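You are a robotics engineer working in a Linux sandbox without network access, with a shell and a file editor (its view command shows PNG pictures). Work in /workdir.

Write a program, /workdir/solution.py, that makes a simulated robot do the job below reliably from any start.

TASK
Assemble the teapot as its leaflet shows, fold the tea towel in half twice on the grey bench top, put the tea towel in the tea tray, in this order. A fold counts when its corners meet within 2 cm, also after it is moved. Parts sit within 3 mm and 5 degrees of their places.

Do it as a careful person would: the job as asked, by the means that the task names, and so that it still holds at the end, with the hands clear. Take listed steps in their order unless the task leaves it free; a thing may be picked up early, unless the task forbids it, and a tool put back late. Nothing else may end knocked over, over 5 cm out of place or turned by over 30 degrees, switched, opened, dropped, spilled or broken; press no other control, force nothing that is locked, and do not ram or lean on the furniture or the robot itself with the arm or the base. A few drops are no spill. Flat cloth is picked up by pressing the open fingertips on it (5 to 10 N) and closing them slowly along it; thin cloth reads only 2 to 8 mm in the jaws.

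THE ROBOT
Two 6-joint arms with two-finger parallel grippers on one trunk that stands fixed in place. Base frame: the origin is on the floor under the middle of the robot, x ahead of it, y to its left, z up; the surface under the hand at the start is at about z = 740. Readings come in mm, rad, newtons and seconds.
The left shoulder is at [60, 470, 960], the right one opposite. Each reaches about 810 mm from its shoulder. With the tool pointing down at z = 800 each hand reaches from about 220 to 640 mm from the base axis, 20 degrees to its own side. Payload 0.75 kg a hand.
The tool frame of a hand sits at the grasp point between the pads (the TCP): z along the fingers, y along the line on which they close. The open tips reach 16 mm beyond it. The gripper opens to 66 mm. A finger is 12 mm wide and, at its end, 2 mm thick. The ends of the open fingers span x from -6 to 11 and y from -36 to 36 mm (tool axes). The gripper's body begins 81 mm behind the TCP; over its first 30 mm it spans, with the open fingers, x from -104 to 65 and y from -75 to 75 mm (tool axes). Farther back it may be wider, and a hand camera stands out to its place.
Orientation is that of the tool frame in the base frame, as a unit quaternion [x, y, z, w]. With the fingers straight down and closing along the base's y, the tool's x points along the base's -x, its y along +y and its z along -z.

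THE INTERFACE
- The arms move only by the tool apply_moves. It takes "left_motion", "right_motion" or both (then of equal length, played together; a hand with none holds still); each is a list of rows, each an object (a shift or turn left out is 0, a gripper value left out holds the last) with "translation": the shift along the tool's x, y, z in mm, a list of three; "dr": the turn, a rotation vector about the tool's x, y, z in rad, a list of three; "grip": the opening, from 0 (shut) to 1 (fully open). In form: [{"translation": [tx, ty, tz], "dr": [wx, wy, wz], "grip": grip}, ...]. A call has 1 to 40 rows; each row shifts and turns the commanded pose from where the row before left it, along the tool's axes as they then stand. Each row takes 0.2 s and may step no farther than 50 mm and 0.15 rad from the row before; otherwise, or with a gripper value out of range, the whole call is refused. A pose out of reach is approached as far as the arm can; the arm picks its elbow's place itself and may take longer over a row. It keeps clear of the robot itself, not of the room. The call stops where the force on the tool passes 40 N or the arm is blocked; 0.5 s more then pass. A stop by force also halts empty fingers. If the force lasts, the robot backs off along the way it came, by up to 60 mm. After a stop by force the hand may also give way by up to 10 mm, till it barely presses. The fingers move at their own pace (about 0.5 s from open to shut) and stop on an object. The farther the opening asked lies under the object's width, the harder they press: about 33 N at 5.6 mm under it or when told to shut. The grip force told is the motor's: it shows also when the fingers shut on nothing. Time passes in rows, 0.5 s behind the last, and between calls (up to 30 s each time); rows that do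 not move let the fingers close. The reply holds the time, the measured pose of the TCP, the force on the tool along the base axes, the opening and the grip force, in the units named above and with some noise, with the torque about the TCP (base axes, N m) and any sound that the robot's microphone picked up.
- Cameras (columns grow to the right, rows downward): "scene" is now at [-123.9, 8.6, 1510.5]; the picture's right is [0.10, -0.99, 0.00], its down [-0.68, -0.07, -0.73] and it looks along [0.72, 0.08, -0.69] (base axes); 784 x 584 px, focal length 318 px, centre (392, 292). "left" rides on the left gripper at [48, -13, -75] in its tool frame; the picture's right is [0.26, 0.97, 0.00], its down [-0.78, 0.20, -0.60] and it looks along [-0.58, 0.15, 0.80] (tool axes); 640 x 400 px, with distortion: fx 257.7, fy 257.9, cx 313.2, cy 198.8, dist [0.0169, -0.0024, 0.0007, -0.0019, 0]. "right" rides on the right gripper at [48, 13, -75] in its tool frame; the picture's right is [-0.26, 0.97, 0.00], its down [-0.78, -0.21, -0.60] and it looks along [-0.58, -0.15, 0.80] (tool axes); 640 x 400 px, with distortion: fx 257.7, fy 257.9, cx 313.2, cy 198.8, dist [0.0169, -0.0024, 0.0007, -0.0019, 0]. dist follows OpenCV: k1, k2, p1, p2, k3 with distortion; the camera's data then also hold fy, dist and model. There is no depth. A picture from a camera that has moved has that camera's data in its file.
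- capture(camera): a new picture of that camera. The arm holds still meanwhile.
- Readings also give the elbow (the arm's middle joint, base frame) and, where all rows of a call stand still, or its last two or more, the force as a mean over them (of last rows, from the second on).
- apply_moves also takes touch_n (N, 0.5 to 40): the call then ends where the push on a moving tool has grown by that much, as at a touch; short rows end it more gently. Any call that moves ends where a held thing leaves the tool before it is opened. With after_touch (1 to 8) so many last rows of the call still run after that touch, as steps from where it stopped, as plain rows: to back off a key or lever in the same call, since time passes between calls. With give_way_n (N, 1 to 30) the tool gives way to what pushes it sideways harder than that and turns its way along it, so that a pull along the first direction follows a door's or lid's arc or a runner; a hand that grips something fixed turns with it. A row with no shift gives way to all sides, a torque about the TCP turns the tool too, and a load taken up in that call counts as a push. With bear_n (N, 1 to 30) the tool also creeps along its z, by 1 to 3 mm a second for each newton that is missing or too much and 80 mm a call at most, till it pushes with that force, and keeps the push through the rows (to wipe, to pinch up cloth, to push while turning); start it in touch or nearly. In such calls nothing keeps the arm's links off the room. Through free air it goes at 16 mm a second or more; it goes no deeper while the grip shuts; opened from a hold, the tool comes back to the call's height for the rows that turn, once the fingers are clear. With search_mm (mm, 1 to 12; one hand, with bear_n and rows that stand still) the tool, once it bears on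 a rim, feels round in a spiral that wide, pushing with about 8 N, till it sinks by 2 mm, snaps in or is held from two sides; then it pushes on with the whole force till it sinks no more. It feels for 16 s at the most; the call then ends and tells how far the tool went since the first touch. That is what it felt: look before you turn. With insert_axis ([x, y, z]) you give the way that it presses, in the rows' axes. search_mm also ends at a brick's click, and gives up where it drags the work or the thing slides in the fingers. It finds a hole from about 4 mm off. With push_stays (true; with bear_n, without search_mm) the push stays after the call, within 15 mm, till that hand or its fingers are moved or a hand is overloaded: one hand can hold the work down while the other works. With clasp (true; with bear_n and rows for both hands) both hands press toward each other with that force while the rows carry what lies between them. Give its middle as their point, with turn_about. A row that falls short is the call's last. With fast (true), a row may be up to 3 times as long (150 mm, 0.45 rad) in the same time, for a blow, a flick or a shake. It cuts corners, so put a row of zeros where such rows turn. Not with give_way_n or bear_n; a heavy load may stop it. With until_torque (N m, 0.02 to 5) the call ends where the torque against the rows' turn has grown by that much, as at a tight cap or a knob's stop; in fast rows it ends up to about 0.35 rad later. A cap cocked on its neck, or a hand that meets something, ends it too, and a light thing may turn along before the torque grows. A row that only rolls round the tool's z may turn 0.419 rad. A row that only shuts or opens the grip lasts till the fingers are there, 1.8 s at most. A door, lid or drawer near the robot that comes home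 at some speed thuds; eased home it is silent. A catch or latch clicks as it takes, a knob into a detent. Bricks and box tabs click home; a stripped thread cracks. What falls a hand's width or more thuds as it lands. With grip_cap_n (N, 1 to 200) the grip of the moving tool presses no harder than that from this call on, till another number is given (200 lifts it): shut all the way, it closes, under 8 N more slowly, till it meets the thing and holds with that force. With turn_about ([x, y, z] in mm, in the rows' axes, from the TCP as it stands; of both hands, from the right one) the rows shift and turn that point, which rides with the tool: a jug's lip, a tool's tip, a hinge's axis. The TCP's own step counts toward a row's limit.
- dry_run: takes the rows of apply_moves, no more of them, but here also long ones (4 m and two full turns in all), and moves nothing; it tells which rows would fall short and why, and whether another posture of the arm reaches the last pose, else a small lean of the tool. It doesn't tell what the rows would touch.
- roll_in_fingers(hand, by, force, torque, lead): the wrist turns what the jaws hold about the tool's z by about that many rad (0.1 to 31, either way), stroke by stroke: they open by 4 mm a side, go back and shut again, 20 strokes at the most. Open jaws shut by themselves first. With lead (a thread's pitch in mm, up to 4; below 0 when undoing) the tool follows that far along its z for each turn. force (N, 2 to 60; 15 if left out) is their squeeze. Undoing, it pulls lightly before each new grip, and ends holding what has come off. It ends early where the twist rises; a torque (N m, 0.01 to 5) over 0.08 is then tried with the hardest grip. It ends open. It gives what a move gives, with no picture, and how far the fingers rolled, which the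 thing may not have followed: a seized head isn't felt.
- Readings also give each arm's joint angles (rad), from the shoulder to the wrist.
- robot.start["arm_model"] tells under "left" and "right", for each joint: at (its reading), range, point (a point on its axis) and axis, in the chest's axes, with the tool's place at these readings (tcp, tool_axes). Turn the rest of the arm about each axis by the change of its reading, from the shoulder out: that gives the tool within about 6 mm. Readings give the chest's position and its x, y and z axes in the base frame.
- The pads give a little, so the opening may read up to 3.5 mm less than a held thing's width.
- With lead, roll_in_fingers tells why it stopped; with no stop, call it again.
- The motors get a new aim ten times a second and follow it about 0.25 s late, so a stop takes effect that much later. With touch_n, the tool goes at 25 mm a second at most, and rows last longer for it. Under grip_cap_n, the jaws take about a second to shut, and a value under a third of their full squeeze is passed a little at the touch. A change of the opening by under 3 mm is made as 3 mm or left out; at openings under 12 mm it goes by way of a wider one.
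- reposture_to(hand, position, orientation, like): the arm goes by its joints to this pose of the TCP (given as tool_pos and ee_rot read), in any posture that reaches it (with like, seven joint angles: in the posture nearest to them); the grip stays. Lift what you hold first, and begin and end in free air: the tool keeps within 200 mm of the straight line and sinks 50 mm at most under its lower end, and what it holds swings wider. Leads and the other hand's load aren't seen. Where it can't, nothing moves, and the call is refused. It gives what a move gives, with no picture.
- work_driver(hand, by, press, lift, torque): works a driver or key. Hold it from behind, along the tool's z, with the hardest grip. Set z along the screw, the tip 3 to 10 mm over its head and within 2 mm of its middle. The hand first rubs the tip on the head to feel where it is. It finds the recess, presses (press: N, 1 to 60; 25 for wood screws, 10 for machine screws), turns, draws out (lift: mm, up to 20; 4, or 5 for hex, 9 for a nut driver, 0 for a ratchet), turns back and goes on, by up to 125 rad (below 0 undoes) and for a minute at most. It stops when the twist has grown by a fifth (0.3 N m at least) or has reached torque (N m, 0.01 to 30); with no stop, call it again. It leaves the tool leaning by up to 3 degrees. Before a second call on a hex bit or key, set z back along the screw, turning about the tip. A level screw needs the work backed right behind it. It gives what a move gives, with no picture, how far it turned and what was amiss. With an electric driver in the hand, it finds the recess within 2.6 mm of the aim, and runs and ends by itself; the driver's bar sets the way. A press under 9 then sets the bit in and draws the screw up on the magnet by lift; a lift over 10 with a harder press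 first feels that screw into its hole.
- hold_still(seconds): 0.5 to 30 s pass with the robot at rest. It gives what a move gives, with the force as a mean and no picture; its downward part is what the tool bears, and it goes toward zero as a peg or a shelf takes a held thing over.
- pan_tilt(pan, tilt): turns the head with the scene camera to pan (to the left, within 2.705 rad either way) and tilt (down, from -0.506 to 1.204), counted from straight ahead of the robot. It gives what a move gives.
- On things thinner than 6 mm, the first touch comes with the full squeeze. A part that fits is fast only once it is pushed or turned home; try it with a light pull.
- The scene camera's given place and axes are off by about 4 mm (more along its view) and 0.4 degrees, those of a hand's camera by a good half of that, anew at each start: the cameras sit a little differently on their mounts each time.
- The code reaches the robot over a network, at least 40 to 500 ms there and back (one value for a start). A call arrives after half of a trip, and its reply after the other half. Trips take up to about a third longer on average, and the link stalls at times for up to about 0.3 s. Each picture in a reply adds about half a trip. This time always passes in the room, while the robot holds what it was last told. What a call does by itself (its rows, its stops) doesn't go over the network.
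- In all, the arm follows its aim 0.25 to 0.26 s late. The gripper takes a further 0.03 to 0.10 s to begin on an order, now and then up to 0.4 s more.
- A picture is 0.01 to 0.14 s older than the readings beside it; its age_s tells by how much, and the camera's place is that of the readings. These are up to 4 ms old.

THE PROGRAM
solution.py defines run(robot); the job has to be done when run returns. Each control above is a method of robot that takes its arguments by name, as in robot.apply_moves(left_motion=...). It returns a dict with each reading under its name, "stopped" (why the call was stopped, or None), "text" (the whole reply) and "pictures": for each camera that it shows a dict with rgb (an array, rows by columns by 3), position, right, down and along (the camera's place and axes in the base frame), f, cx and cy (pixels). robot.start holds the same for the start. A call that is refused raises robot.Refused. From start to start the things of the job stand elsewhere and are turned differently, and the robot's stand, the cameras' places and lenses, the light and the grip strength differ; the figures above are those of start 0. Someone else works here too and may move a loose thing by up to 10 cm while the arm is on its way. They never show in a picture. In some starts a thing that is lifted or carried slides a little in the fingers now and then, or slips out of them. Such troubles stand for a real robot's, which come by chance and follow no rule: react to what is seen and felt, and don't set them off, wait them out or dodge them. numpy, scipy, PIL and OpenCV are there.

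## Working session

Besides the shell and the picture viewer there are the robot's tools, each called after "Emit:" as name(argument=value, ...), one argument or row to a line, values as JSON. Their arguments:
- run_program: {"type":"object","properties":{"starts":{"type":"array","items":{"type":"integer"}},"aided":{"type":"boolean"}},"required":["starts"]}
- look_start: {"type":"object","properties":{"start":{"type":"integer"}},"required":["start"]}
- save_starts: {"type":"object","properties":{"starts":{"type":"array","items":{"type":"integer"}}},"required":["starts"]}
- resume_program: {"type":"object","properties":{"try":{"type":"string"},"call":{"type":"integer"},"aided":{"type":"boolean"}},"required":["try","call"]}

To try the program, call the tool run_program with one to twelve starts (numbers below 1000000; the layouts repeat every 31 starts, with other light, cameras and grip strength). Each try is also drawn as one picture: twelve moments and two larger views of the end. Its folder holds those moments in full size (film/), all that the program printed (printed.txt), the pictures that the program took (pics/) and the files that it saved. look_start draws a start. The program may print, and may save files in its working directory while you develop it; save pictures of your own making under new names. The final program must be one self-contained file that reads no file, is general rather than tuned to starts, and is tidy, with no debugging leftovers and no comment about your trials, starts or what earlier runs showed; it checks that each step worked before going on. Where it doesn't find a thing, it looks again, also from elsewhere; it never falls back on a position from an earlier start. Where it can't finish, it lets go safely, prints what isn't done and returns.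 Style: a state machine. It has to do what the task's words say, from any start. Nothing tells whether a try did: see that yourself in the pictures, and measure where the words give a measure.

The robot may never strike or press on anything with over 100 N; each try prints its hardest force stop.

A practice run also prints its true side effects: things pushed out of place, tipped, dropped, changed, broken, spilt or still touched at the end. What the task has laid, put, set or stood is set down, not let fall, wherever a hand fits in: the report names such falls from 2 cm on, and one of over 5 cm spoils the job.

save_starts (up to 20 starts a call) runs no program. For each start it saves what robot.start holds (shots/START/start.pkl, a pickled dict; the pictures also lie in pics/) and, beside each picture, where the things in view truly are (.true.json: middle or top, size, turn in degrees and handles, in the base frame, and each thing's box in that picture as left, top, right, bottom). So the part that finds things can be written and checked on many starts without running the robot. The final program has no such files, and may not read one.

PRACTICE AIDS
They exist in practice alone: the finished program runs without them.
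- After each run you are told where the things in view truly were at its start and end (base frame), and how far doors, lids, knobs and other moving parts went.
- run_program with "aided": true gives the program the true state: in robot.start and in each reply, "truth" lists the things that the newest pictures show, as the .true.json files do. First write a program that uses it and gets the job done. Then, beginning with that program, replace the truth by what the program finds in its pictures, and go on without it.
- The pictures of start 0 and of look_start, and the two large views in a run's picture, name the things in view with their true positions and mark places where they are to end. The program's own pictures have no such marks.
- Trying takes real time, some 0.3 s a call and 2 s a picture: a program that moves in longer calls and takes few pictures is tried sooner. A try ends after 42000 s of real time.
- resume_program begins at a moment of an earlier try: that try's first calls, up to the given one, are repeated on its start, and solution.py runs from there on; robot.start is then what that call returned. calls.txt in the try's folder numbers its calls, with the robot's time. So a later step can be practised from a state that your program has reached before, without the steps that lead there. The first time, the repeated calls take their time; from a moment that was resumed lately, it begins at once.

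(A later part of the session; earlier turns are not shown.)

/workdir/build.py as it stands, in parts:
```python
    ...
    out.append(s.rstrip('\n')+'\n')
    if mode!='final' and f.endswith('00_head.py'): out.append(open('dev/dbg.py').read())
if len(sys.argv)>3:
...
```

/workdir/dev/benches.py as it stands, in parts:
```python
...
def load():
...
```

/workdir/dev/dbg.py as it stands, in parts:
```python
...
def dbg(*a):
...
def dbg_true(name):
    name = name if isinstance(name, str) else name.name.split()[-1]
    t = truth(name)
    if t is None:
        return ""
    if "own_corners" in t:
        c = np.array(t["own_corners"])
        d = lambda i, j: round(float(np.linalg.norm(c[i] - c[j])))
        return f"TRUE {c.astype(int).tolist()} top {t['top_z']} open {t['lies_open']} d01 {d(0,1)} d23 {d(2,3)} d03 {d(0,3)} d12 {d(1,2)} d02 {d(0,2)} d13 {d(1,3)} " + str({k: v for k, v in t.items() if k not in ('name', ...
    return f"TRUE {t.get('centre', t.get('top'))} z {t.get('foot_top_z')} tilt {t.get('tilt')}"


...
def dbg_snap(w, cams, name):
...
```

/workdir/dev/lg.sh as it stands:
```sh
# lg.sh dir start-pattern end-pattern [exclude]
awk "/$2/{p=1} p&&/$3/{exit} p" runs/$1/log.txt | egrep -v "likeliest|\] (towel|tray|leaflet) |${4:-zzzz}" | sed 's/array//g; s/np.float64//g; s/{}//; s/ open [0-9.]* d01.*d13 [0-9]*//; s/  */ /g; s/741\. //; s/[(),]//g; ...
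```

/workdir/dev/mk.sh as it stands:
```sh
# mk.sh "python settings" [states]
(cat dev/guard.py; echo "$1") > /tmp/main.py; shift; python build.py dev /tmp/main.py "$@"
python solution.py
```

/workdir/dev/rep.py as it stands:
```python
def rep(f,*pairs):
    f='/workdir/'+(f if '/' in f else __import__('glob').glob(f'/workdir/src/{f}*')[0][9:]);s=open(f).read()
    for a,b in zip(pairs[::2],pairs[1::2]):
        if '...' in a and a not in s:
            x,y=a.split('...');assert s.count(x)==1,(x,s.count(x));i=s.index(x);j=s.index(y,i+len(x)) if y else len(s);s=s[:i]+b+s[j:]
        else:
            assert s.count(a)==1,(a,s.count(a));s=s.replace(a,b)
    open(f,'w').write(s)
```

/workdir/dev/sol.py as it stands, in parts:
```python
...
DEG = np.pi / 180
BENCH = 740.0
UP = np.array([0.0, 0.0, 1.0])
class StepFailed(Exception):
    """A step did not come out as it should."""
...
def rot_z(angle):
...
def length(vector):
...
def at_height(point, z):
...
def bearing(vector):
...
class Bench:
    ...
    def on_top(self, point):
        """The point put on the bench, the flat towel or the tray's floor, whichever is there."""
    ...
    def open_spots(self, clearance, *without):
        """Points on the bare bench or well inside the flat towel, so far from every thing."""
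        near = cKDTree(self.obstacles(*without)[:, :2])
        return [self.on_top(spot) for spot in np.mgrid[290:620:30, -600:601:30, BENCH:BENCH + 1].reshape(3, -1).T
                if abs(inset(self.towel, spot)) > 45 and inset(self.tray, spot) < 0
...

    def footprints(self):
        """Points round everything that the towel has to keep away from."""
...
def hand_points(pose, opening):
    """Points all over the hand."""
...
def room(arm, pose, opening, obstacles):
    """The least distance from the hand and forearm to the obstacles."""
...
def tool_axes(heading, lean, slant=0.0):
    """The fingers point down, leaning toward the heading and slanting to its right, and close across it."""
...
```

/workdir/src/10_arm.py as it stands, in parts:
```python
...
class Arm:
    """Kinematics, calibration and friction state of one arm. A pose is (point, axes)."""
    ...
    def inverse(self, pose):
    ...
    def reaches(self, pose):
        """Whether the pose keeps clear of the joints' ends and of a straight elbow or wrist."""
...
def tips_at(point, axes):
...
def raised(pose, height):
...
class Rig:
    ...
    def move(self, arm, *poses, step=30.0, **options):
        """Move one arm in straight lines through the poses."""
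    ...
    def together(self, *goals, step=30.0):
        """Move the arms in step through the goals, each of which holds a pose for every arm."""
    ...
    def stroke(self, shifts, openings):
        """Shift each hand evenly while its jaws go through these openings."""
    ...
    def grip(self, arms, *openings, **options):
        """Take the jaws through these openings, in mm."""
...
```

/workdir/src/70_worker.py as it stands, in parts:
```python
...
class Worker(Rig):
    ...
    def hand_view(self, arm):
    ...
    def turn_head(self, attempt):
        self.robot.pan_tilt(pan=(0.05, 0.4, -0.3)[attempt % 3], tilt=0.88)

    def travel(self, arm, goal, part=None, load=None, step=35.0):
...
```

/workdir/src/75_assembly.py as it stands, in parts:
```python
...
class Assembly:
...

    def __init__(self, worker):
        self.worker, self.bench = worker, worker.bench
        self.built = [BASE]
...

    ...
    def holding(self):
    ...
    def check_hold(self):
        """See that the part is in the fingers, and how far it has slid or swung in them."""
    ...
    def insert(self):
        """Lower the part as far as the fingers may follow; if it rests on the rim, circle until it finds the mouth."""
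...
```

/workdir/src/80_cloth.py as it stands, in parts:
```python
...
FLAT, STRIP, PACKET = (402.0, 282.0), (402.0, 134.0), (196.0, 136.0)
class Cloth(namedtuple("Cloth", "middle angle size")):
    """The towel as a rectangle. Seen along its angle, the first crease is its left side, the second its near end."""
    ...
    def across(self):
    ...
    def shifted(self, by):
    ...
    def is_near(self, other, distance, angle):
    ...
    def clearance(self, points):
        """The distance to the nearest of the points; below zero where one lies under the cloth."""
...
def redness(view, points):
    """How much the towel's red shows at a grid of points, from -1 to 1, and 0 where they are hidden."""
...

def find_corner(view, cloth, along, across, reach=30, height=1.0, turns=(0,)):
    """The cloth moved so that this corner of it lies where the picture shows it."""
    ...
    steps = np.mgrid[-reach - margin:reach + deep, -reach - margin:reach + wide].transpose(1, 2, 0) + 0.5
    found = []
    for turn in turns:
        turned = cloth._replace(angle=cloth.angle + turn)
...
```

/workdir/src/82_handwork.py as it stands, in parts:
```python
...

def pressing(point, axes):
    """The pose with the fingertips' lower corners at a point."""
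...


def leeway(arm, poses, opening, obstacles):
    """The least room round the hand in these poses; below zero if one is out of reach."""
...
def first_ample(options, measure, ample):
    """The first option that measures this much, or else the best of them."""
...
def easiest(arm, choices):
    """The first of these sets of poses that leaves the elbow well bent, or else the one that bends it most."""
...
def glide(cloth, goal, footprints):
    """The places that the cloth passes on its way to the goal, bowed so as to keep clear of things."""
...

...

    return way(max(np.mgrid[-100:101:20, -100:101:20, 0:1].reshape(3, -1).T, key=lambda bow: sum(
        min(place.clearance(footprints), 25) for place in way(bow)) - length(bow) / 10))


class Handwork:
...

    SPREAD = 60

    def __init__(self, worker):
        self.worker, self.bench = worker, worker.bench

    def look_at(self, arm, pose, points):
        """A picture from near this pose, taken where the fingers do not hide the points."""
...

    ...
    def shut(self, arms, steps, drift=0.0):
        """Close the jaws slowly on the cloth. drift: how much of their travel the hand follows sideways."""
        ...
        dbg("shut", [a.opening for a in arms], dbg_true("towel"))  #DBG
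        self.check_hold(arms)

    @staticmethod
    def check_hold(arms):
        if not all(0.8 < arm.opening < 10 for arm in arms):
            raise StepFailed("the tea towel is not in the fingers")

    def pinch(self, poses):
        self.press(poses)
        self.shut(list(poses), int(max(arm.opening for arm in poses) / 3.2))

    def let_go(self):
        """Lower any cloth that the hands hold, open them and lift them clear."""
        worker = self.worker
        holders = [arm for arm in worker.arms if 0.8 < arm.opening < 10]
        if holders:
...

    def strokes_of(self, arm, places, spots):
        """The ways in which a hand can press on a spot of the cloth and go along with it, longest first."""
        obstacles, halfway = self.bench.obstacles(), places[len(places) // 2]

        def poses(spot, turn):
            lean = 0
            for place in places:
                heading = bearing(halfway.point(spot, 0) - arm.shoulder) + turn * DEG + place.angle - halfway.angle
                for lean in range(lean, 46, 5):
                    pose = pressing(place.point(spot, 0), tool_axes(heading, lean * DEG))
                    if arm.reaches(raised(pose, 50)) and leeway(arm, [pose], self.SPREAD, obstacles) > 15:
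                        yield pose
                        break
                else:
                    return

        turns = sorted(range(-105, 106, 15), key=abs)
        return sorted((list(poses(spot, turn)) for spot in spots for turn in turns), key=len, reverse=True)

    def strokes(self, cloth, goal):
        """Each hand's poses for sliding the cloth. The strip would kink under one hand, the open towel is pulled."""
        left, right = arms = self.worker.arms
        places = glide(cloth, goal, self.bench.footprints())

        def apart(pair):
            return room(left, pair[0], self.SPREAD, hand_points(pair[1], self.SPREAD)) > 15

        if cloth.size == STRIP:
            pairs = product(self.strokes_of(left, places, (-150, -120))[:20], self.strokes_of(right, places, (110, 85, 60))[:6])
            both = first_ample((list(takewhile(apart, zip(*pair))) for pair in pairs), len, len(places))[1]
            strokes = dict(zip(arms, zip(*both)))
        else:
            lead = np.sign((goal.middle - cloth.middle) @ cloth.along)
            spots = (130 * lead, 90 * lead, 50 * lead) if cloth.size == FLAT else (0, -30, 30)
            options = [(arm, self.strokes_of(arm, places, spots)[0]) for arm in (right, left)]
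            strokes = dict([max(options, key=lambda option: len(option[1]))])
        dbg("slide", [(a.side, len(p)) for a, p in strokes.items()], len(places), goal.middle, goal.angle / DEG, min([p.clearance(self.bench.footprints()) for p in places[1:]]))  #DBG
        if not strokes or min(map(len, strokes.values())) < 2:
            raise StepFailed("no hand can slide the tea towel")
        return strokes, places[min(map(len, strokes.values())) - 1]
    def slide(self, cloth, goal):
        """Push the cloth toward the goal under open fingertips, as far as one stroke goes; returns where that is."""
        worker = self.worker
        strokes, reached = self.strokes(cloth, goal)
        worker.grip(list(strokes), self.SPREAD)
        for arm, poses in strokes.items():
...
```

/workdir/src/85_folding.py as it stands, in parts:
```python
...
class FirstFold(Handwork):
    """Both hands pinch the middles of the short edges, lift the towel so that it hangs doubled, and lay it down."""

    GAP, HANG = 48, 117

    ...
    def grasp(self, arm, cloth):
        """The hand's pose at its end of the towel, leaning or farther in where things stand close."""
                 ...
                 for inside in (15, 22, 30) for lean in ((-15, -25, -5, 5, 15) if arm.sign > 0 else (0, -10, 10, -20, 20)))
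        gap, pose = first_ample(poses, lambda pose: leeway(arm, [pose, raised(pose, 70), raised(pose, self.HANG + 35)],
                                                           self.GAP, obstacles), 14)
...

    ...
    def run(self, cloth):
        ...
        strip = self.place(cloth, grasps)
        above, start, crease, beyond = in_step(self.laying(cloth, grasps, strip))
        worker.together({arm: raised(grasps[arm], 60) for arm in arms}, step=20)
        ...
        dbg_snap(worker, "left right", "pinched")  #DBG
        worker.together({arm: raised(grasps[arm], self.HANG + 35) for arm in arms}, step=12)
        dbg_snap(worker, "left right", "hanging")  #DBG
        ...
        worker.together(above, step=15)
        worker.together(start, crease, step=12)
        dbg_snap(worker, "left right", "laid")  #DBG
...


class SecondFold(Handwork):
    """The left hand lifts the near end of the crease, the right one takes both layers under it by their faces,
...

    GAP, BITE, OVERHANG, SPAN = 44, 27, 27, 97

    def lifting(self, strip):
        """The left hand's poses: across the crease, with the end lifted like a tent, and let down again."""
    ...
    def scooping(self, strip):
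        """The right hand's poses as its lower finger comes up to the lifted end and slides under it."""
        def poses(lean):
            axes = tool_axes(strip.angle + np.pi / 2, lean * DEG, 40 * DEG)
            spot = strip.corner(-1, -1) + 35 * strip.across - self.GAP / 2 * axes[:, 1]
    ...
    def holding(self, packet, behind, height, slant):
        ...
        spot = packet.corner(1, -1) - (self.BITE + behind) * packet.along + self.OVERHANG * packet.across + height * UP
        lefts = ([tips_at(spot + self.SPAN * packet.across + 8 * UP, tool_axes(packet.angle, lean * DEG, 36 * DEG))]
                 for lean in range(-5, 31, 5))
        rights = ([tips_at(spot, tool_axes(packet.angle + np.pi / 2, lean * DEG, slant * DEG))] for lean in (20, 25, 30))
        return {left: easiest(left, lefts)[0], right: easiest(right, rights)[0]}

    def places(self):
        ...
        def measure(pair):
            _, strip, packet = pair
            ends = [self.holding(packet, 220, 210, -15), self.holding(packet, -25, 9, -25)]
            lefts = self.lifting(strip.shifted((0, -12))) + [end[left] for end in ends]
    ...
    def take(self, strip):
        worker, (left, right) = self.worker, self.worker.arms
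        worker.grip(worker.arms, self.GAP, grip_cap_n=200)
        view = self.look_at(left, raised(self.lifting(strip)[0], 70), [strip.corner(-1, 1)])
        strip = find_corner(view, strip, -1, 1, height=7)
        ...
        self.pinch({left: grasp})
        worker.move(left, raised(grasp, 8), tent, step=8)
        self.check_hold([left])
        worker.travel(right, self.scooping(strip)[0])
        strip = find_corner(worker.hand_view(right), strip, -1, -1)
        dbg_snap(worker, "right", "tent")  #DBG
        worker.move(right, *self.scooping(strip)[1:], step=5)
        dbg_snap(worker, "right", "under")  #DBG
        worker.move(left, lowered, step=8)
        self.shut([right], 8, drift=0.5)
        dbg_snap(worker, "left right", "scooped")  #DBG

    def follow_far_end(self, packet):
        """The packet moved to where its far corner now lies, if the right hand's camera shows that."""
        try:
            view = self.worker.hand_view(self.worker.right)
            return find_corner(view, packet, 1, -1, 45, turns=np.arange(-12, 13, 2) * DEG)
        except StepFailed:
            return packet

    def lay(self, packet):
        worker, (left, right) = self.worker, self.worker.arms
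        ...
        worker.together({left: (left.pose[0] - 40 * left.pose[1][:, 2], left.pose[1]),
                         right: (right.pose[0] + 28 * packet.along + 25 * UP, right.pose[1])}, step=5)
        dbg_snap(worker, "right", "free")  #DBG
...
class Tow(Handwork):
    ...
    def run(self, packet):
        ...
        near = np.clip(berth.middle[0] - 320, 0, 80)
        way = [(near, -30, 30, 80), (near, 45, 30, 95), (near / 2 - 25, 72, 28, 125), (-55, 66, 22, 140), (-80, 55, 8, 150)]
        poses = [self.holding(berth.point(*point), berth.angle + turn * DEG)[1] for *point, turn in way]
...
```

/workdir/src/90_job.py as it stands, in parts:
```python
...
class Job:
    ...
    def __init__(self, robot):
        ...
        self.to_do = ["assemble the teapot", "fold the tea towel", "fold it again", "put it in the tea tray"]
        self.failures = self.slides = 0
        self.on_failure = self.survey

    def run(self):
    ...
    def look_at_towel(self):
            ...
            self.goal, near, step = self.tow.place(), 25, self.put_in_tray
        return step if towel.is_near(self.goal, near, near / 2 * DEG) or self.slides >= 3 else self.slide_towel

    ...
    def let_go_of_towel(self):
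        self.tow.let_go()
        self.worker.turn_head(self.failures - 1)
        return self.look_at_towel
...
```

View /tmp/m.png

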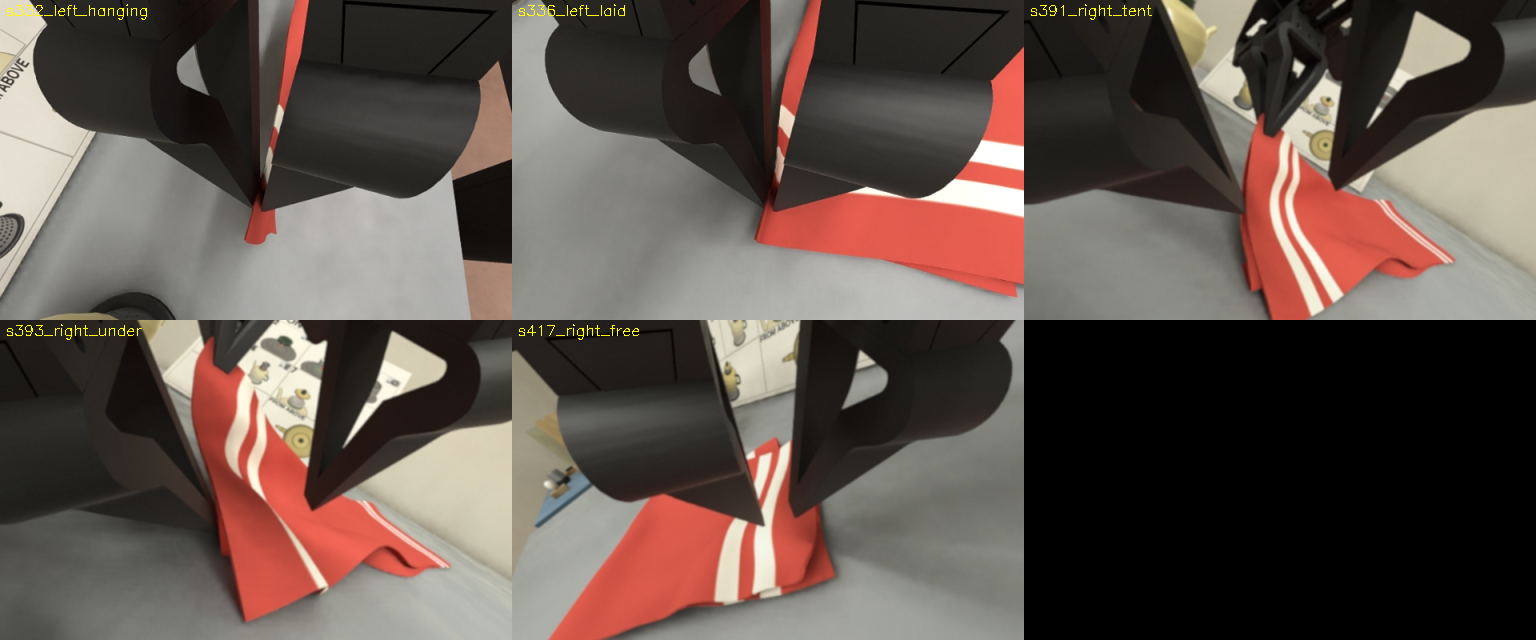

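```bash
cd /workdir && python - <<'E'
import sys;sys.path.insert(0,'dev')
from rep import rep
rep('85','GAP, HANG = 48, 117','GAP, LIFT = 48, 168',
'raised(pose, self.HANG + 35)','raised(pose, self.LIFT)',
'raised(grasps[arm], self.HANG + 35)','raised(grasps[arm], self.LIFT)',
'        """The poses of each hand for laying down the strip...    def place','''        """Each hand's poses for laying down the strip: in the air, trailing its edges, at the crease and beyond it."""
        turn, back = rot_z(strip.angle - cloth.angle), np.clip(strip.middle[0] - 250, 100, 130)
        way = (-back, self.LIFT), (8 - back, 145), (-55, 108), (54, 8), (108, 6)
        return {arm: [(strip.point(0, ahead, height) + turn @ (point - cloth.middle), turn @ axes) for ahead, height in way]
                for arm, (point, axes) in grasps.items()}

''','above, start, crease, beyond = ','above, *landing, beyond = ','worker.together(start, crease, step=12)','worker.together(*landing, step=12)',
'44, 27, 27, 97','44, 24, 25, 86',
'            spot = strip.corner(-1, -1) + 35 * strip.across...        return easiest(self.worker.right','''            spot = strip.corner(-1, -1) - self.GAP / 2 * axes[:, 1]
            return [tips_at(spot + rot_z(strip.angle) @ point, axes)
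                    for point in ((-26, 35, 45), (-22, 35, 13), (-12, 35, 4.5), (17, 33, 3.5), (23, 19, 3.5))]

''',
'    def follow_far_end(self, packet):...    def lay','''    def follow_far_end(self, packet, origin):
        """The packet in line from the origin to its far corner, if the right hand's camera shows that."""
        try:
            corner = find_corner(self.worker.hand_view(self.worker.right), packet, 1, -1, 45).corner(1, -1)
        except StepFailed:
            return packet
        packet = packet._replace(angle=bearing(corner - origin))
        return packet.shifted(corner - packet.corner(1, -1))

''',
'        for way in (((175, 175, -15)...        dbg_snap(worker, "left right", "down")','''        origin = packet.corner(1, -1) - 245 * packet.along
        for way in (((165, 180, -15), (105, 140, -5)), ((90, 122, -5),), ((55, 95, -10),), ((24, 50, -22),)):
            worker.together(*(self.holding(packet, *point) for point in way), step=10)
            packet = self.follow_far_end(packet, origin)
            dbg_snap(worker, "right", "near")  #DBG
        worker.together(self.holding(packet, 0, 8, -35), step=7)
''',
'self.holding(packet, -25, 9, -25)]','self.holding(packet, -25, 12, -30)]',
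'(near / 2 - 25, 72, 28, 125), (-55, 66, 22, 140), (-80, 55, 8, 150)]','(near / 2 - 25, 78, 28, 125), (-50, 74, 22, 140), (-73, 64, 8, 150)]',
'''        worker.grip(worker.arms, self.GAP, grip_cap_n=200)
        view = self.look_at(left''','''        if min(arm.inverse(pose)[2] for arm, poses in ((left, self.lifting(strip)), (right, self.scooping(strip)))
               for pose in poses) < 20 * DEG:
            raise StepFailed("the end of the tea towel is out of reach")
        worker.grip(worker.arms, self.GAP, grip_cap_n=200)
        view = self.look_at(left''')
rep('80',', height=1.0, turns=(0,)):',', height=1.0):','    found = []\n    for turn...    dbg_corner','''    inward = np.array([-along * cloth.along, -across * cloth.across])
    red = redness(view, cloth.corner(along, across) + height * UP + steps @ inward)
    _, merit, _, spot = cv2.minMaxLoc(cv2.matchTemplate(red, wedge, cv2.TM_CCORR) / wedge.size)
    best = cloth.shifted((np.array(spot[::-1]) - reach) @ inward)
''')
rep('82','    SPREAD = 60\n\n','','    def strokes_of(self, arm, places, spots):...        dbg("slide"','''    def strokes_of(self, arm, places, spots):
        """The ways in which a hand can press on a spot of the cloth and go along with it, longest first."""
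        obstacles, halfway = self.bench.obstacles(), places[len(places) // 2]
        spread = SPREAD[halfway.size]

        def poses(spot, turn):
            lean = 0
            for place in places:
                model = halfway if spread else place
                heading = bearing(model.point(spot, 0) - arm.shoulder) + turn * DEG + place.angle - model.angle
                for lean in range(lean, 56, 5):
                    pose = pressing(place.point(spot, 0), tool_axes(heading, lean * DEG))
                    if arm.reaches(raised(pose, 50)) and leeway(arm, [pose], spread, obstacles) > 15:
                        yield pose
                        break
                else:
                    return

        turns = sorted(range(-105, 106, 15), key=abs)
        return sorted((list(poses(spot, turn)) for spot in spots for turn in turns), key=len, reverse=True)

    def strokes(self, cloth, goal):
        """Each hand's poses for sliding the cloth. The strip would kink under one hand, the open towel is pulled."""
        left, right = self.worker.arms
        places = glide(cloth, goal, self.bench.footprints())

        def apart(pair):
            return room(left, pair[0], 0, hand_points(pair[1], 0)) > 15

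        if cloth.size == STRIP:
            pairs = product(self.strokes_of(left, places, (-140, -110))[:20], self.strokes_of(right, places, (120, 95, 70))[:6])
            both = first_ample((list(takewhile(apart, zip(*pair))) for pair in pairs), len, len(places))[1]
            strokes = dict(zip((left, right), zip(*both)))
        else:
            lead = np.sign((goal.middle - cloth.middle) @ cloth.along)
            spots = (130 * lead, 90 * lead, 50 * lead) if cloth.size == FLAT else (0, -30, 30)
            options = [(arm, self.strokes_of(arm, places, spots)[0]) for arm in (right, left)]
            strokes = dict([max(options, key=lambda option: len(option[1]))])
''','        """Push the cloth toward the goal under open fingertips','        """Push the cloth toward the goal under the fingertips','list(strokes), self.SPREAD)','list(strokes), SPREAD[cloth.size])',
'def pressing(','''# The opening of jaws that slide the towel: spread fingertips turn it with them, shut ones let it pivot.
SPREAD = {FLAT: 60, STRIP: 0, PACKET: 60}


def pressing(''')
rep('50','        return [self.on_top(spot) for spot in np.mgrid[290:620:30, -600:601:30, BENCH:BENCH + 1].reshape(3, -1).T','''        taken = np.array([*self.tray, *self.leaflet, *self.feet.values()])[:, 1]
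        grid = np.mgrid[290:620:30, taken.min():taken.max():30, BENCH:BENCH + 1].reshape(3, -1).T
        return [self.on_top(spot) for spot in grid''',
'"""Points on the bare bench or well inside the flat towel, so far from every thing."""','"""Points among the things, on the bare bench or well inside the flat towel, so far from each of them."""')
rep('70','(0.05, 0.4, -0.3)','(0.05, 0.35, -0.15)')
rep('90','        self.tow.let_go()\n        self.worker.turn_head','        self.slides = 0\n        self.tow.let_go()\n        self.worker.turn_head')
rep('dev/dbg.py','''top {t['top_z']} open''','''top {t['top_z']} sides {length(np.array(t['corners']) - np.roll(t['corners'], 1, 0)).astype(int)} open''')
E
sh dev/mk.sh "" runs/050_start42/state372.pkl; ls runs/050_start42/state3*
```

```text
runs/050_start42/state309.pkl
runs/050_start42/state340.pkl
runs/050_start42/state343.pkl
runs/050_start42/state369.pkl
runs/050_start42/state372.pkl
runs/050_start42/state381.pkl
runs/050_start42/state384.pkl
runs/050_start42/state395.pkl
runs/050_start42/state398.pkl
```

Emit:
resume_program(
  try="050_start42",
  call=372,
  aided=true,
)

```text
start 42: the program ran to its end; ended at 1013 s after 138 calls; force stops 0; side effects: none; picture: runs/051_start42/film.png
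truly, at the start (base frame, mm): teapot warmer base middle [525.0, 490.0, 746.0], turned -65.0 degrees; candle dish middle [544.0, -56.0, 746.0], turned -173.0 degrees; tealight middle [623.0, 127.0, 748.0], turned 75.0 degrees; warmer ring middle [615.0, 712.0, 762.0], turned 11.0 degrees; enamel teapot middle [253.0, 528.0, 786.0], turned 76.0 degrees; tea strainer middle [481.0, 635.0, 773.0], turned 27.0 degrees; teapot lid middle [471.0, -335.0, 756.0], turned -98.0 degrees; tea towel middle [385.0, 201.0, 741.0], its own corners [[236.0, -4.0, 742.0], [518.0, -6.0, 741.0], [527.0, 397.0, 741.0], [245.0, 399.0, 744.0]], 100% lying open; grey bench top top [550.0, 200.0, 740.0], turned -90.0 degrees; tray top [335.0, -148.0, 746.0], turned -92.0 degrees; tea tray middle [335.0, -148.0, 749.0], turned -92.0 degrees; teapot leaflet middle [779.0, 401.0, 873.0], turned -81.0 degrees
truly, at the end (base frame, mm): teapot warmer base middle [525.0, 490.0, 746.0], turned -65.0 degrees; warmer ring middle [525.0, 490.0, 768.0], turned -53.0 degrees; enamel teapot middle [524.0, 489.0, 831.0], turned 0.0 degrees; tea strainer middle [525.0, 490.0, 855.0], turned 7.0 degrees; teapot lid middle [524.0, 490.0, 897.0], turned -7.0 degrees; tea towel middle [356.0, -161.0, 752.0], its own corners [[265.0, -76.0, 748.0], [270.0, -74.0, 747.0], [383.0, -130.0, 753.0], [329.0, -87.0, 766.0]], 25% lying open; grey bench top top [550.0, 200.0, 740.0], turned -90.0 degrees; tray top [335.0, -148.0, 746.0], turned -92.0 degrees
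put_in_tray: the tea towel is not in the fingers
All done.
```

```bash
cd /workdir; W=210 sh dev/lg.sh 051_start42 "STATE" "STATE put" "pressed|STATE|fold place|under|SEE|close 99"; python dev/mont.py /tmp/m.png 6 0.5 0 $(ls runs/051_start42/s*.png | grep -v left_ | head -18)
```

```text
0 slide ['left' 7 'right' 7] 13 [561 10.2 ] -20.00 24.99
6 slid [[-2.7 4.  11.5] [1.1 3.9 0.3] [-1.8 0.5 6.9] [-7.1 7.3 0.4]]
10 see TRUE [[520 -46 743] [518 -37 741] [307 305 741] [305 294 746]] top 760 sides [386 140 402 138] []
10 slide ['left' 4 'right' 4] 9 [560 0.5 ] -25.00 21.53
21 slid [[-2.4 2.8 7.9] [3.1 4.1 0.5] [-0.4 1.4 6.2] [-3.4 5.  1. ]]
22 close 71.68 obst 80.03 ['right' 12 [ 43.1 53.  20.7 -0.  106 0. ]]
25 see TRUE [[591 -91 742] [588 -82 741] [318 216 741] [317 205 745]] top 764 sides [377 140 403 139] []
25 slide ['left' 6 'right' 6] 6 [560 0.5 ] -25.00 21.53
36 close 21.81 obst 28.30 ['right' 1 [46.2 77.2 38.6 -0.2 18.4 0.1]]
37 slid [[-3.  4.5 3.9] [1.6 4.5 0.4] [-5.  -1.9 8.9] [-5.2 10.4 0.4]]
38 close 35.74 obst 99.51 ['right' 9 [ 37.9 51.3 23.7 -0.  105  0. ]]
41 see TRUE [[706 -155 742] [700 -148 741] [352 51 741] [355 39 747]] top 763 sides [368 141 401 139] []
45 corner -1 1 0.79 [427 160 ] moved [14.4 1.1] 0.00 true-seen []
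51 shut [2.5] TRUE [[700 -157 743] [694 -150 741] [359 69 741] [363 63 747]] top 760 sides [372 113 409 139] 
54 corner -1 -1 0.68 [349 58.3 ] moved [-12.3 14.9] 0.00 true-seen [[1.7 1.8 0.0] [8.7 -2.3 5.0]]
55 tent TRUE [[699 -157 743] [693 -150 741] [352 59 741] [356 52 746]] top 821 sides [378 125 408 138] [[419 119  804] 2.5 [369  67.4 792] 43.8]
55 close 40.87 obst 1.90 []
60 shut [1.8] TRUE [[698 -157 743] [693 -150 741] [354 59 741] [362 56 768]] top 787 sides [376 115 406 139] 
62 scooped TRUE [[698 -157 743] [693 -150 741] [354 59 741] [362 56 768]] top 787 sides [376 115 406 139] [[434 140 769] 2.5 [384 69.1 761] 1.8]
66 top TRUE [[475 -37 742] [470 -30 741] [276 218 838] [234 79 948]] top 966 sides [302 174 329 139] [[276 178 952] 2.5 [237 102 934] 1.6]
66 close 13.10 obst 94.98 []
68 corner 1 -1 0.92 [475 -37.1 ] moved [ 25.4 -14.1] 0.00 true-seen [[0.4 0.3 2.0] [-7.1 4.5 0.0]]
69 near TRUE [[476 -37 743] [471 -30 741] [368 147 769] [338 30 884]] top 903 sides [199 139 209 138] [[378 133 888] 2.5 [343 52.7 870] 1.6]
71 corner 1 -1 0.92 [474 -36.7 ] moved [-0.9 0.4] 0.00 true-seen [[1.4 0.3 1.0] [-6.1 4.5 0.0]]
72 near TRUE [[476 -37 742] [471 -30 741] [374 130 760] [376 11 864]] top 883 sides [196 139 209 138] [[419 112 868] 2.5 [384 33.7 850] 1.6]
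74 corner 1 -1 0.92 [474 -36.7 ] moved [0. 0.] 0.00 true-seen [[1.4 0.3 2.0] [-6.1 4.5 0.0]]
75 near TRUE [[476 -37 743] [471 -30 741] [381 95 753] [408 -6 836]] top 860 sides [190 139 207 138] [[451 97.4 846] 2.5 [414  17.5 822] 1.6]
77 corner 1 -1 0.92 [473 -36.3 ] moved [-0.9 0.4] 0.00 true-seen [[2.4 0.3 2.0] [-5.1 4.5 0.0]]
78 near TRUE [[476 -37 743] [471 -30 741] [387 78 745] [440 -22 788]] top 815 sides [182 141 205 138] [[479 84.8 800] 2.5 [440  4.3 778] 1.6]
78 close 31.42 obst 18.89 ['right' 6 [ 35.2 82.  27.5 47.4 72.1 -55.1]]
79 TEXT ['right hand out of reach approached as far as the arm can: row 8 row 8: joint 2 at its end 1 is at the shoulder; short by 3.0 mm and 0.017 rad']
81 down TRUE [[494 -34 743] [488 -27 741] [394 51 746] [455 -26 758]] top 772 sides [178 140 203 133] [[499 73.8 758] 2.5 [453 0.3 748] 1.6]
82 close 47.72 obst 22.11 ['right' 7 [ 33.6 82.4 21.3 46.2 77.  -52. ]]
84 free TRUE [[509 -40 742] [503 -34 741] [403 35 747] [474 -29 772]] top 773 sides [180 141 204 138] [[511 99.3 791] 13.8 [476 -17.  766] 14.2]
88 see TRUE [[509 -40 742] [503 -34 741] [403 35 747] [448 -25 761]] top 773 sides [180 141 204 138] []
88 home [-79.97214989518324 -40.93617158182205 -140 -207]
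88 slide ['left' 17] 17 [347 108 ] 112 16.19
94 slid [[ 3.5 -2.3 2.2] [2.1 0.4 2.9]]
98 see TRUE [[376 231 742] [375 223 741] [395 110 748] [401 176 764]] top 768 sides [204 139 181 139] []
98 home [-93.36512330633089 -278 -232 -47.96711390430337]
```

View /tmp/m.png

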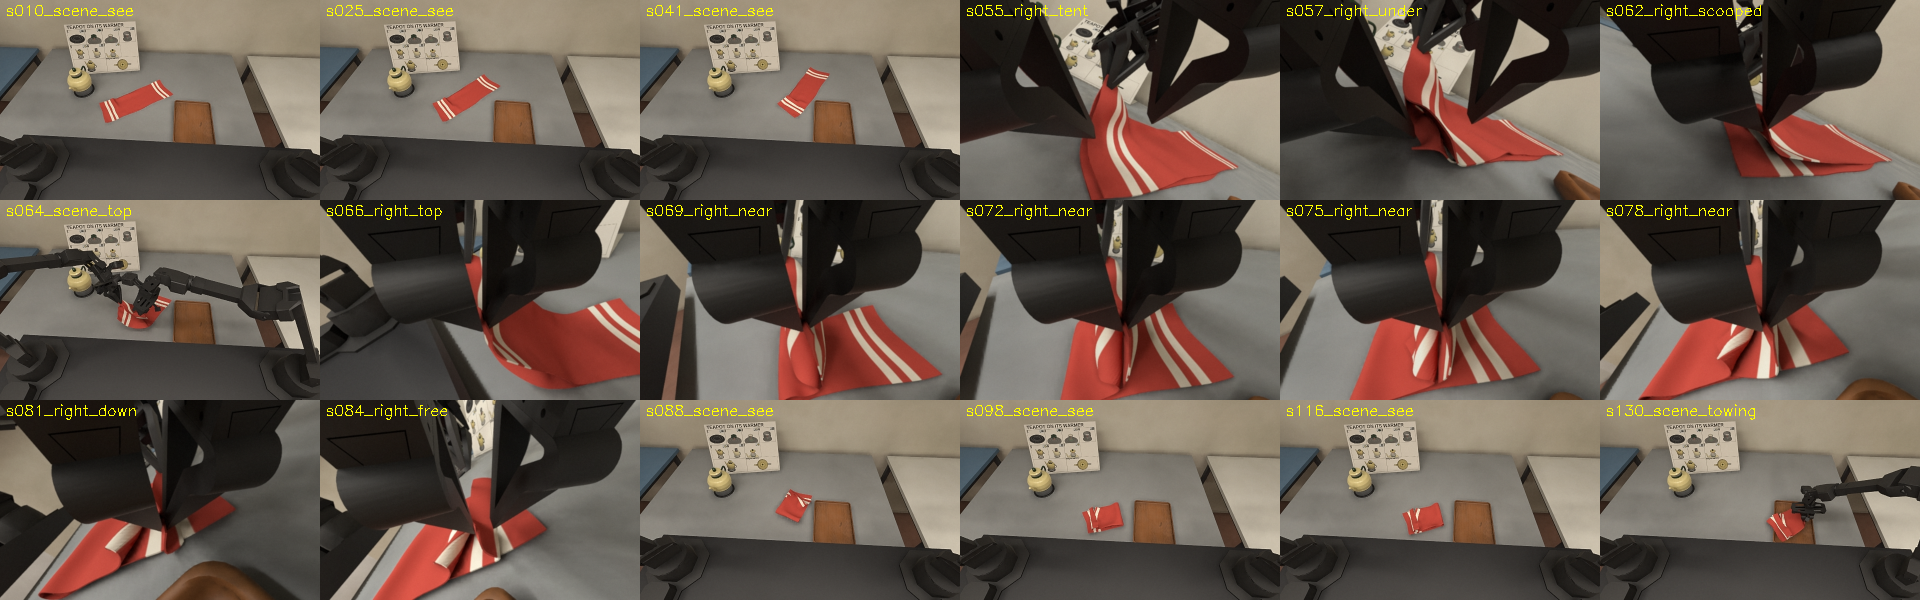

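```bash
cd /workdir && python dev/mont.py /tmp/m.png 3 1 0 runs/051_start42/s*_{right_tent,right_under,left_scooped}.png runs/050_start37/s*_{right_tent,right_under,left_scooped}.png; grep -h under runs/051_start42/log.txt runs/050_start{35,36,37,40,44,58}/log.txt | sed 's/array//g; s/ top.*d13//; s/[(),]//g; s/  */ /g' | cut -c45-200
```

```text
0 741] [361 53 747] [362 34 764]] 379 {} [[419.9 119. 804.9] 2.5 [390.8 51.4 756.9] 43.8]
99 741] [333 -102 741] [332 -115 747]] 394 {} [[395.2 -33.7 803.3] 2.7 [378.2 -89.4 757.8] 43.7]
279 741] [342 -45 741] [344 -52 745]] 394 {} [[417.9 10. 818.2] 2.4 [391.2 -39.9 757.3] 44.0]
77 741] [361 -38 742] [357 -49 757]] 390 {} [[424.3 23.9 804.3] 2.4 [399.2 -30.1 756.9] 44.3]
92 741] [380 -29 741] [349 -54 741]] 377 {} [[413.5 26.8 802.9] 2.3 [390.9 -37.9 757.1] 44.1]
65 741] [345 -19 741] [342 -30 745]] 392 {} [[413.2 40.8 803.7] 2.3 [385.7 -12.2 757.3] 43.7]
273 741] [341 -33 741] [340 -37 742]] 396 {} [[417.4 30.2 802.7] 2.2 [390.5 -21.8 756.4] 43.6]
```

View /tmp/m.png

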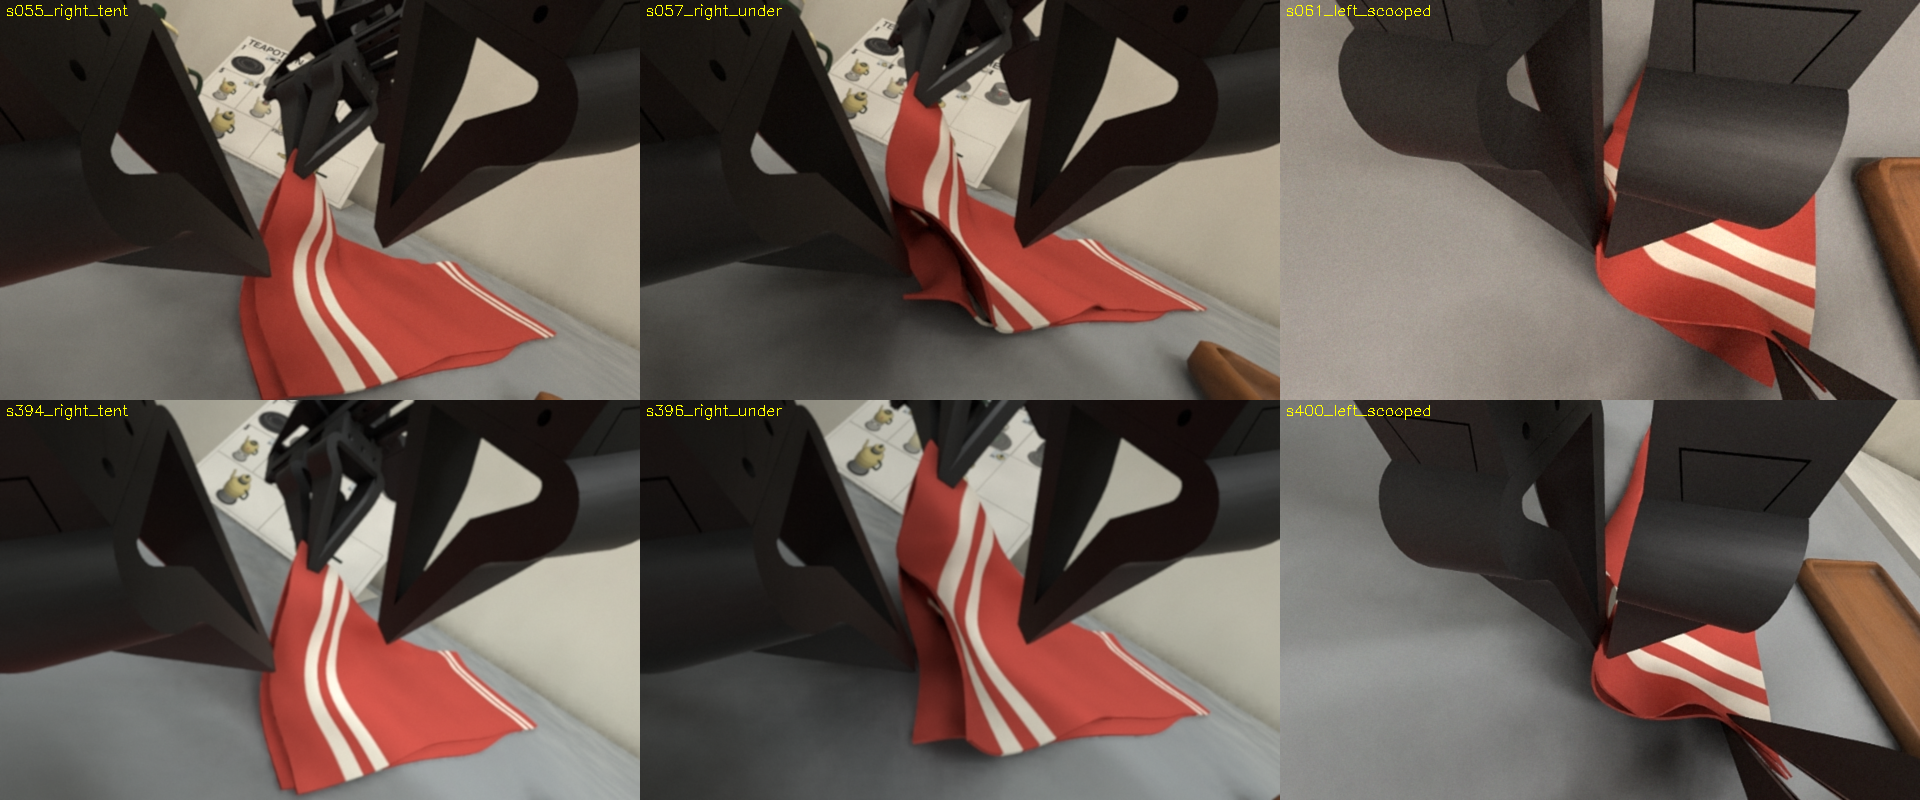

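```bash
cd /workdir && python - <<'E'
import sys;sys.path.insert(0,'dev')
from rep import rep
rep('82','# The opening of jaws that slide...def pressing','','    def __init__(self, worker):','    SPREAD = 60\n\n    def __init__(self, worker):',
'        spread = SPREAD[halfway.size]\n','','                model = halfway if spread else place\n','',
'bearing(model.point(spot, 0) - arm.shoulder) + turn * DEG + place.angle - model.angle','bearing(halfway.point(spot, 0) - arm.shoulder) + turn * DEG + place.angle - halfway.angle',
'[pose], spread, obstacles','[pose], self.SPREAD, obstacles','room(left, pair[0], 0, hand_points(pair[1], 0))','room(left, pair[0], self.SPREAD, hand_points(pair[1], self.SPREAD))','SPREAD[cloth.size]','self.SPREAD',
'(-140, -110))[:20], self.strokes_of(right, places, (120, 95, 70))[:6]','(-150, -120))[:20], self.strokes_of(right, places, (110, 85, 60))[:12]',
'min(place.clearance(footprints), 25) for place in way(bow)) - length(bow) / 10','min(place.clearance(footprints), 20) for place in way(bow)) - length(bow) / 10')
rep('85','GAP, BITE, OVERHANG, SPAN = 44, 24, 25, 86','GAP, BITE, OVERHANG, SPAN = 44, 25, 34, 78',
'(-12, 35, 4.5), (17, 33, 3.5), (23, 19, 3.5))]','(-12, 35, 4.5), (20, 32, 3.5))]')
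E
python build.py lib; cat > /tmp/a.py <<'E'
import sys;sys.path.insert(0,'dev')
from benches import *
class W: pass
w=W();L,R=w.left,w.right=w.arms=Arm('left'),Arm('right');w.bench=None
p=Cloth(np.array([400,0,741.]),-30*DEG,PACKET);s=p.middle+50*UP
for ls in (36,42):
  for rl in (20,25,30,35):
    o=[]
    for ll in (-5,15):
      for sl in (20,-5,-15,-28):
        a=tips_at(s+78*p.across+8*UP,tool_axes(p.angle,ll*DEG,ls*DEG));b=tips_at(s,tool_axes(p.angle+np.pi/2,rl*DEG,sl*DEG))
        o.append(round(min(room(L,a,2,hand_points(b,2)),room(R,b,2,hand_points(a,2)))))
    print(ls,rl,o,hand_points(a,14)[:,2].min()-s[2],hand_points(b,14)[:,2].min()-s[2])
B=load()
for k in (0,1,11,21,28):
    b=w.bench=B[k];b.handle=np.pi;c=b.towel;flat=Cloth(at_height(c.mean(0),741),bearing(c[0]+c[1]-c[2]-c[3]),FLAT);f=FirstFold(w)
    st=f.place(flat,{a:f.grasp(a,flat) for a in w.arms});goal=SecondFold(w).places()[0];o=[]
    for i in range(7):
        if st.is_near(goal,10,.1): break
        k2,st=f.strokes(st,goal);o.append((len(k2[L]),round(st.angle/DEG)))
    print(k,o)
E
python /tmp/a.py
```

```text
36 20 [17, 15, 11, 10, 11, 14, 17, 34] -3.2840731713896503 -9.965714629767831
36 25 [29, 28, 24, 22, 23, 27, 30, 41] -3.2840731713896503 -10.400026955117823
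36 30 [42, 40, 36, 34, 34, 40, 43, 50] -3.2840731713896503 -10.755188795631398
36 35 [55, 53, 49, 46, 46, 54, 56, 60] -3.2840731713896503 -11.028497155249738
42 20 [28, 26, 23, 22, 22, 25, 28, 40] -4.541250424851228 -9.965714629767831
42 25 [41, 39, 35, 34, 34, 39, 41, 49] -4.541250424851228 -10.400026955117823
42 30 [54, 52, 48, 46, 46, 52, 54, 60] -4.541250424851228 -10.755188795631398
42 35 [61, 62, 61, 57, 58, 63, 62, 61] -4.541250424851228 -11.028497155249738
0 [(8, -39), (3, -32), (2, -29), (2, -25)]
1 [(12, -30)]Traceback (most recent call last):
  File "/tmp/a.py", line 20, in <module>
    k2,st=f.strokes(st,goal);o.append((len(k2[L]),round(st.angle/DEG)))
          ~~~~~~~~~^^^^^^^^^
  File "/workdir/dev/sol.py", line 1625, in strokes
    raise StepFailed("no hand can slide the tea towel")
sol.StepFailed: no hand can slide the tea towel
```

```bash
cd /workdir && python - <<'E'
import sys;sys.path.insert(0,'dev')
from rep import rep
rep('82','range(lean, 56, 5)','range(lean, 46, 5)','halfway.point(spot, 0)','halfway.point(*spot)','place.point(spot, 0)','place.point(*spot)',
'            pairs = product(self.strokes_of...            both','''            pairs = product(self.strokes_of(left, places, [(-150, 0), (-120, 0)])[:20],
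                            self.strokes_of(right, places, [(110, 0), (110, -32), (85, -32), (60, -32)])[:12])
''','(130 * lead, 90 * lead, 50 * lead) if cloth.size == FLAT else (0, -30, 30)','[(spot * lead, 0) for spot in ((130, 90, 50) if cloth.size == FLAT else (0, 30, -30))]','SPREAD = 60','SPREAD = 56')
rep('85','lean * DEG, 36 * DEG','lean * DEG, 40 * DEG','for lean in (20, 25, 30))\n        return {left','for lean in (22, 27, 32))\n        return {left',
'        worker.move(left, raised(grasp, 8), tent, step=8)...    def follow_far_end','''        worker.move(left, raised(grasp, 8), tent, step=8)
        for deeper in (0, 5, 10):
            self.check_hold([left])
            worker.travel(right, self.scooping(strip)[0])
            strip = find_corner(worker.hand_view(right), strip, -1, -1, least=0.45)
            dbg_snap(worker, "right", "tent")  #DBG
            way = self.scooping(strip.shifted(deeper * (strip.across + strip.along / 2)))
            worker.move(right, *way[1:], step=5)
            dbg_snap(worker, "right", "under")  #DBG
            worker.move(left, lowered, step=8)
            self.shut([right], 8, drift=0.5)
            dbg_snap(worker, "left right", "scooped")  #DBG
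            if right.opening > TWO_LAYERS:
                return
            worker.stroke({right: -self.GAP / 2 * right.pose[1][:, 1]}, [15, 30, self.GAP])
            worker.move(right, way[1], way[0], step=8)
            worker.move(left, tent, step=8)
        raise StepFailed("the right hand does not get both layers")

''','    GAP, BITE, OVERHANG, SPAN = 44, 25, 34, 78\n','    GAP, BITE, OVERHANG, SPAN = 44, 25, 34, 78\n',
'self.holding(packet, 0, 8, -35), step=7','self.holding(packet, 0, 12, -28), step=7','((165, 180, -15), (105, 140, -5)), ((90, 122, -5),), ((55, 95, -10),), ((24, 50, -22),)','((160, 180, -15), (95, 135, -5)), ((55, 100, -10),), ((20, 55, -20),)',
'28 * packet.along + 25 * UP','36 * packet.along + 14 * UP')
rep('82','        self.check_hold(arms)\n\n    @static','\n    @static','int(max(arm.opening for arm in poses) / 3.2))\n','int(max(arm.opening for arm in poses) / 3.2))\n        self.check_hold(poses)\n',
'        if not all(0.8 < arm.opening < 10 for arm in arms):','        if not all(map(holds_cloth, arms)):','[arm for arm in worker.arms if 0.8 < arm.opening < 10]','list(filter(holds_cloth, worker.arms))',
'def pressing(','''TWO_LAYERS = 2.0    # Jaws shut on two layers of the towel read more than this.


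def holds_cloth(arm):
    return 0.8 < arm.opening < 10


def pressing(''')
rep('90','self.slides >= 3','self.slides >= 4')
E
python build.py lib; python /tmp/a.py | tail -5;  sh dev/mk.sh "" runs/050_start42/state372.pkl
```

```text
0 [(10, -25)]
1 [(12, -30)]
11 [(12, -35), (4, -25)]
21 [(11, -30)]
28 [(12, -35)]
```

```bash
cd /workdir && python - <<'E'
import sys;sys.path.insert(0,'dev')
from rep import rep
rep('80',', height=1.0):',', height=1.0, least=0.55):','merit < 0.55','merit < least')
E
sh dev/mk.sh "END=1" runs/050_start42/state372.pkl
```

```text
(no output)
```

Emit:
resume_program(
  try="050_start42",
  call=372,
  aided=true,
)

```text
start 42: the program ran to its end; ended at 869 s after 73 calls; force stops 0; side effects: none; picture: runs/052_start42/film.png
truly, at the start (base frame, mm): teapot warmer base middle [525.0, 490.0, 746.0], turned -65.0 degrees; candle dish middle [544.0, -56.0, 746.0], turned -173.0 degrees; tealight middle [623.0, 127.0, 748.0], turned 75.0 degrees; warmer ring middle [615.0, 712.0, 762.0], turned 11.0 degrees; enamel teapot middle [253.0, 528.0, 786.0], turned 76.0 degrees; tea strainer middle [481.0, 635.0, 773.0], turned 27.0 degrees; teapot lid middle [471.0, -335.0, 756.0], turned -98.0 degrees; tea towel middle [385.0, 201.0, 741.0], its own corners [[236.0, -4.0, 742.0], [518.0, -6.0, 741.0], [527.0, 397.0, 741.0], [245.0, 399.0, 744.0]], 100% lying open; grey bench top top [550.0, 200.0, 740.0], turned -90.0 degrees; tray top [335.0, -148.0, 746.0], turned -92.0 degrees; tea tray middle [335.0, -148.0, 749.0], turned -92.0 degrees; teapot leaflet middle [779.0, 401.0, 873.0], turned -81.0 degrees
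truly, at the end (base frame, mm): teapot warmer base middle [525.0, 490.0, 746.0], turned -65.0 degrees; warmer ring middle [525.0, 490.0, 768.0], turned -53.0 degrees; enamel teapot middle [524.0, 489.0, 831.0], turned 0.0 degrees; tea strainer middle [525.0, 490.0, 855.0], turned 7.0 degrees; teapot lid middle [524.0, 490.0, 897.0], turned -7.0 degrees; tea towel middle [418.0, 83.0, 745.0], its own corners [[491.0, -11.0, 742.0], [485.0, -5.0, 741.0], [467.0, -21.0, 743.0], [469.0, -22.0, 741.0]], 29% lying open; grey bench top top [550.0, 200.0, 740.0], turned -90.0 degrees; tray top [335.0, -148.0, 746.0], turned -92.0 degrees
```

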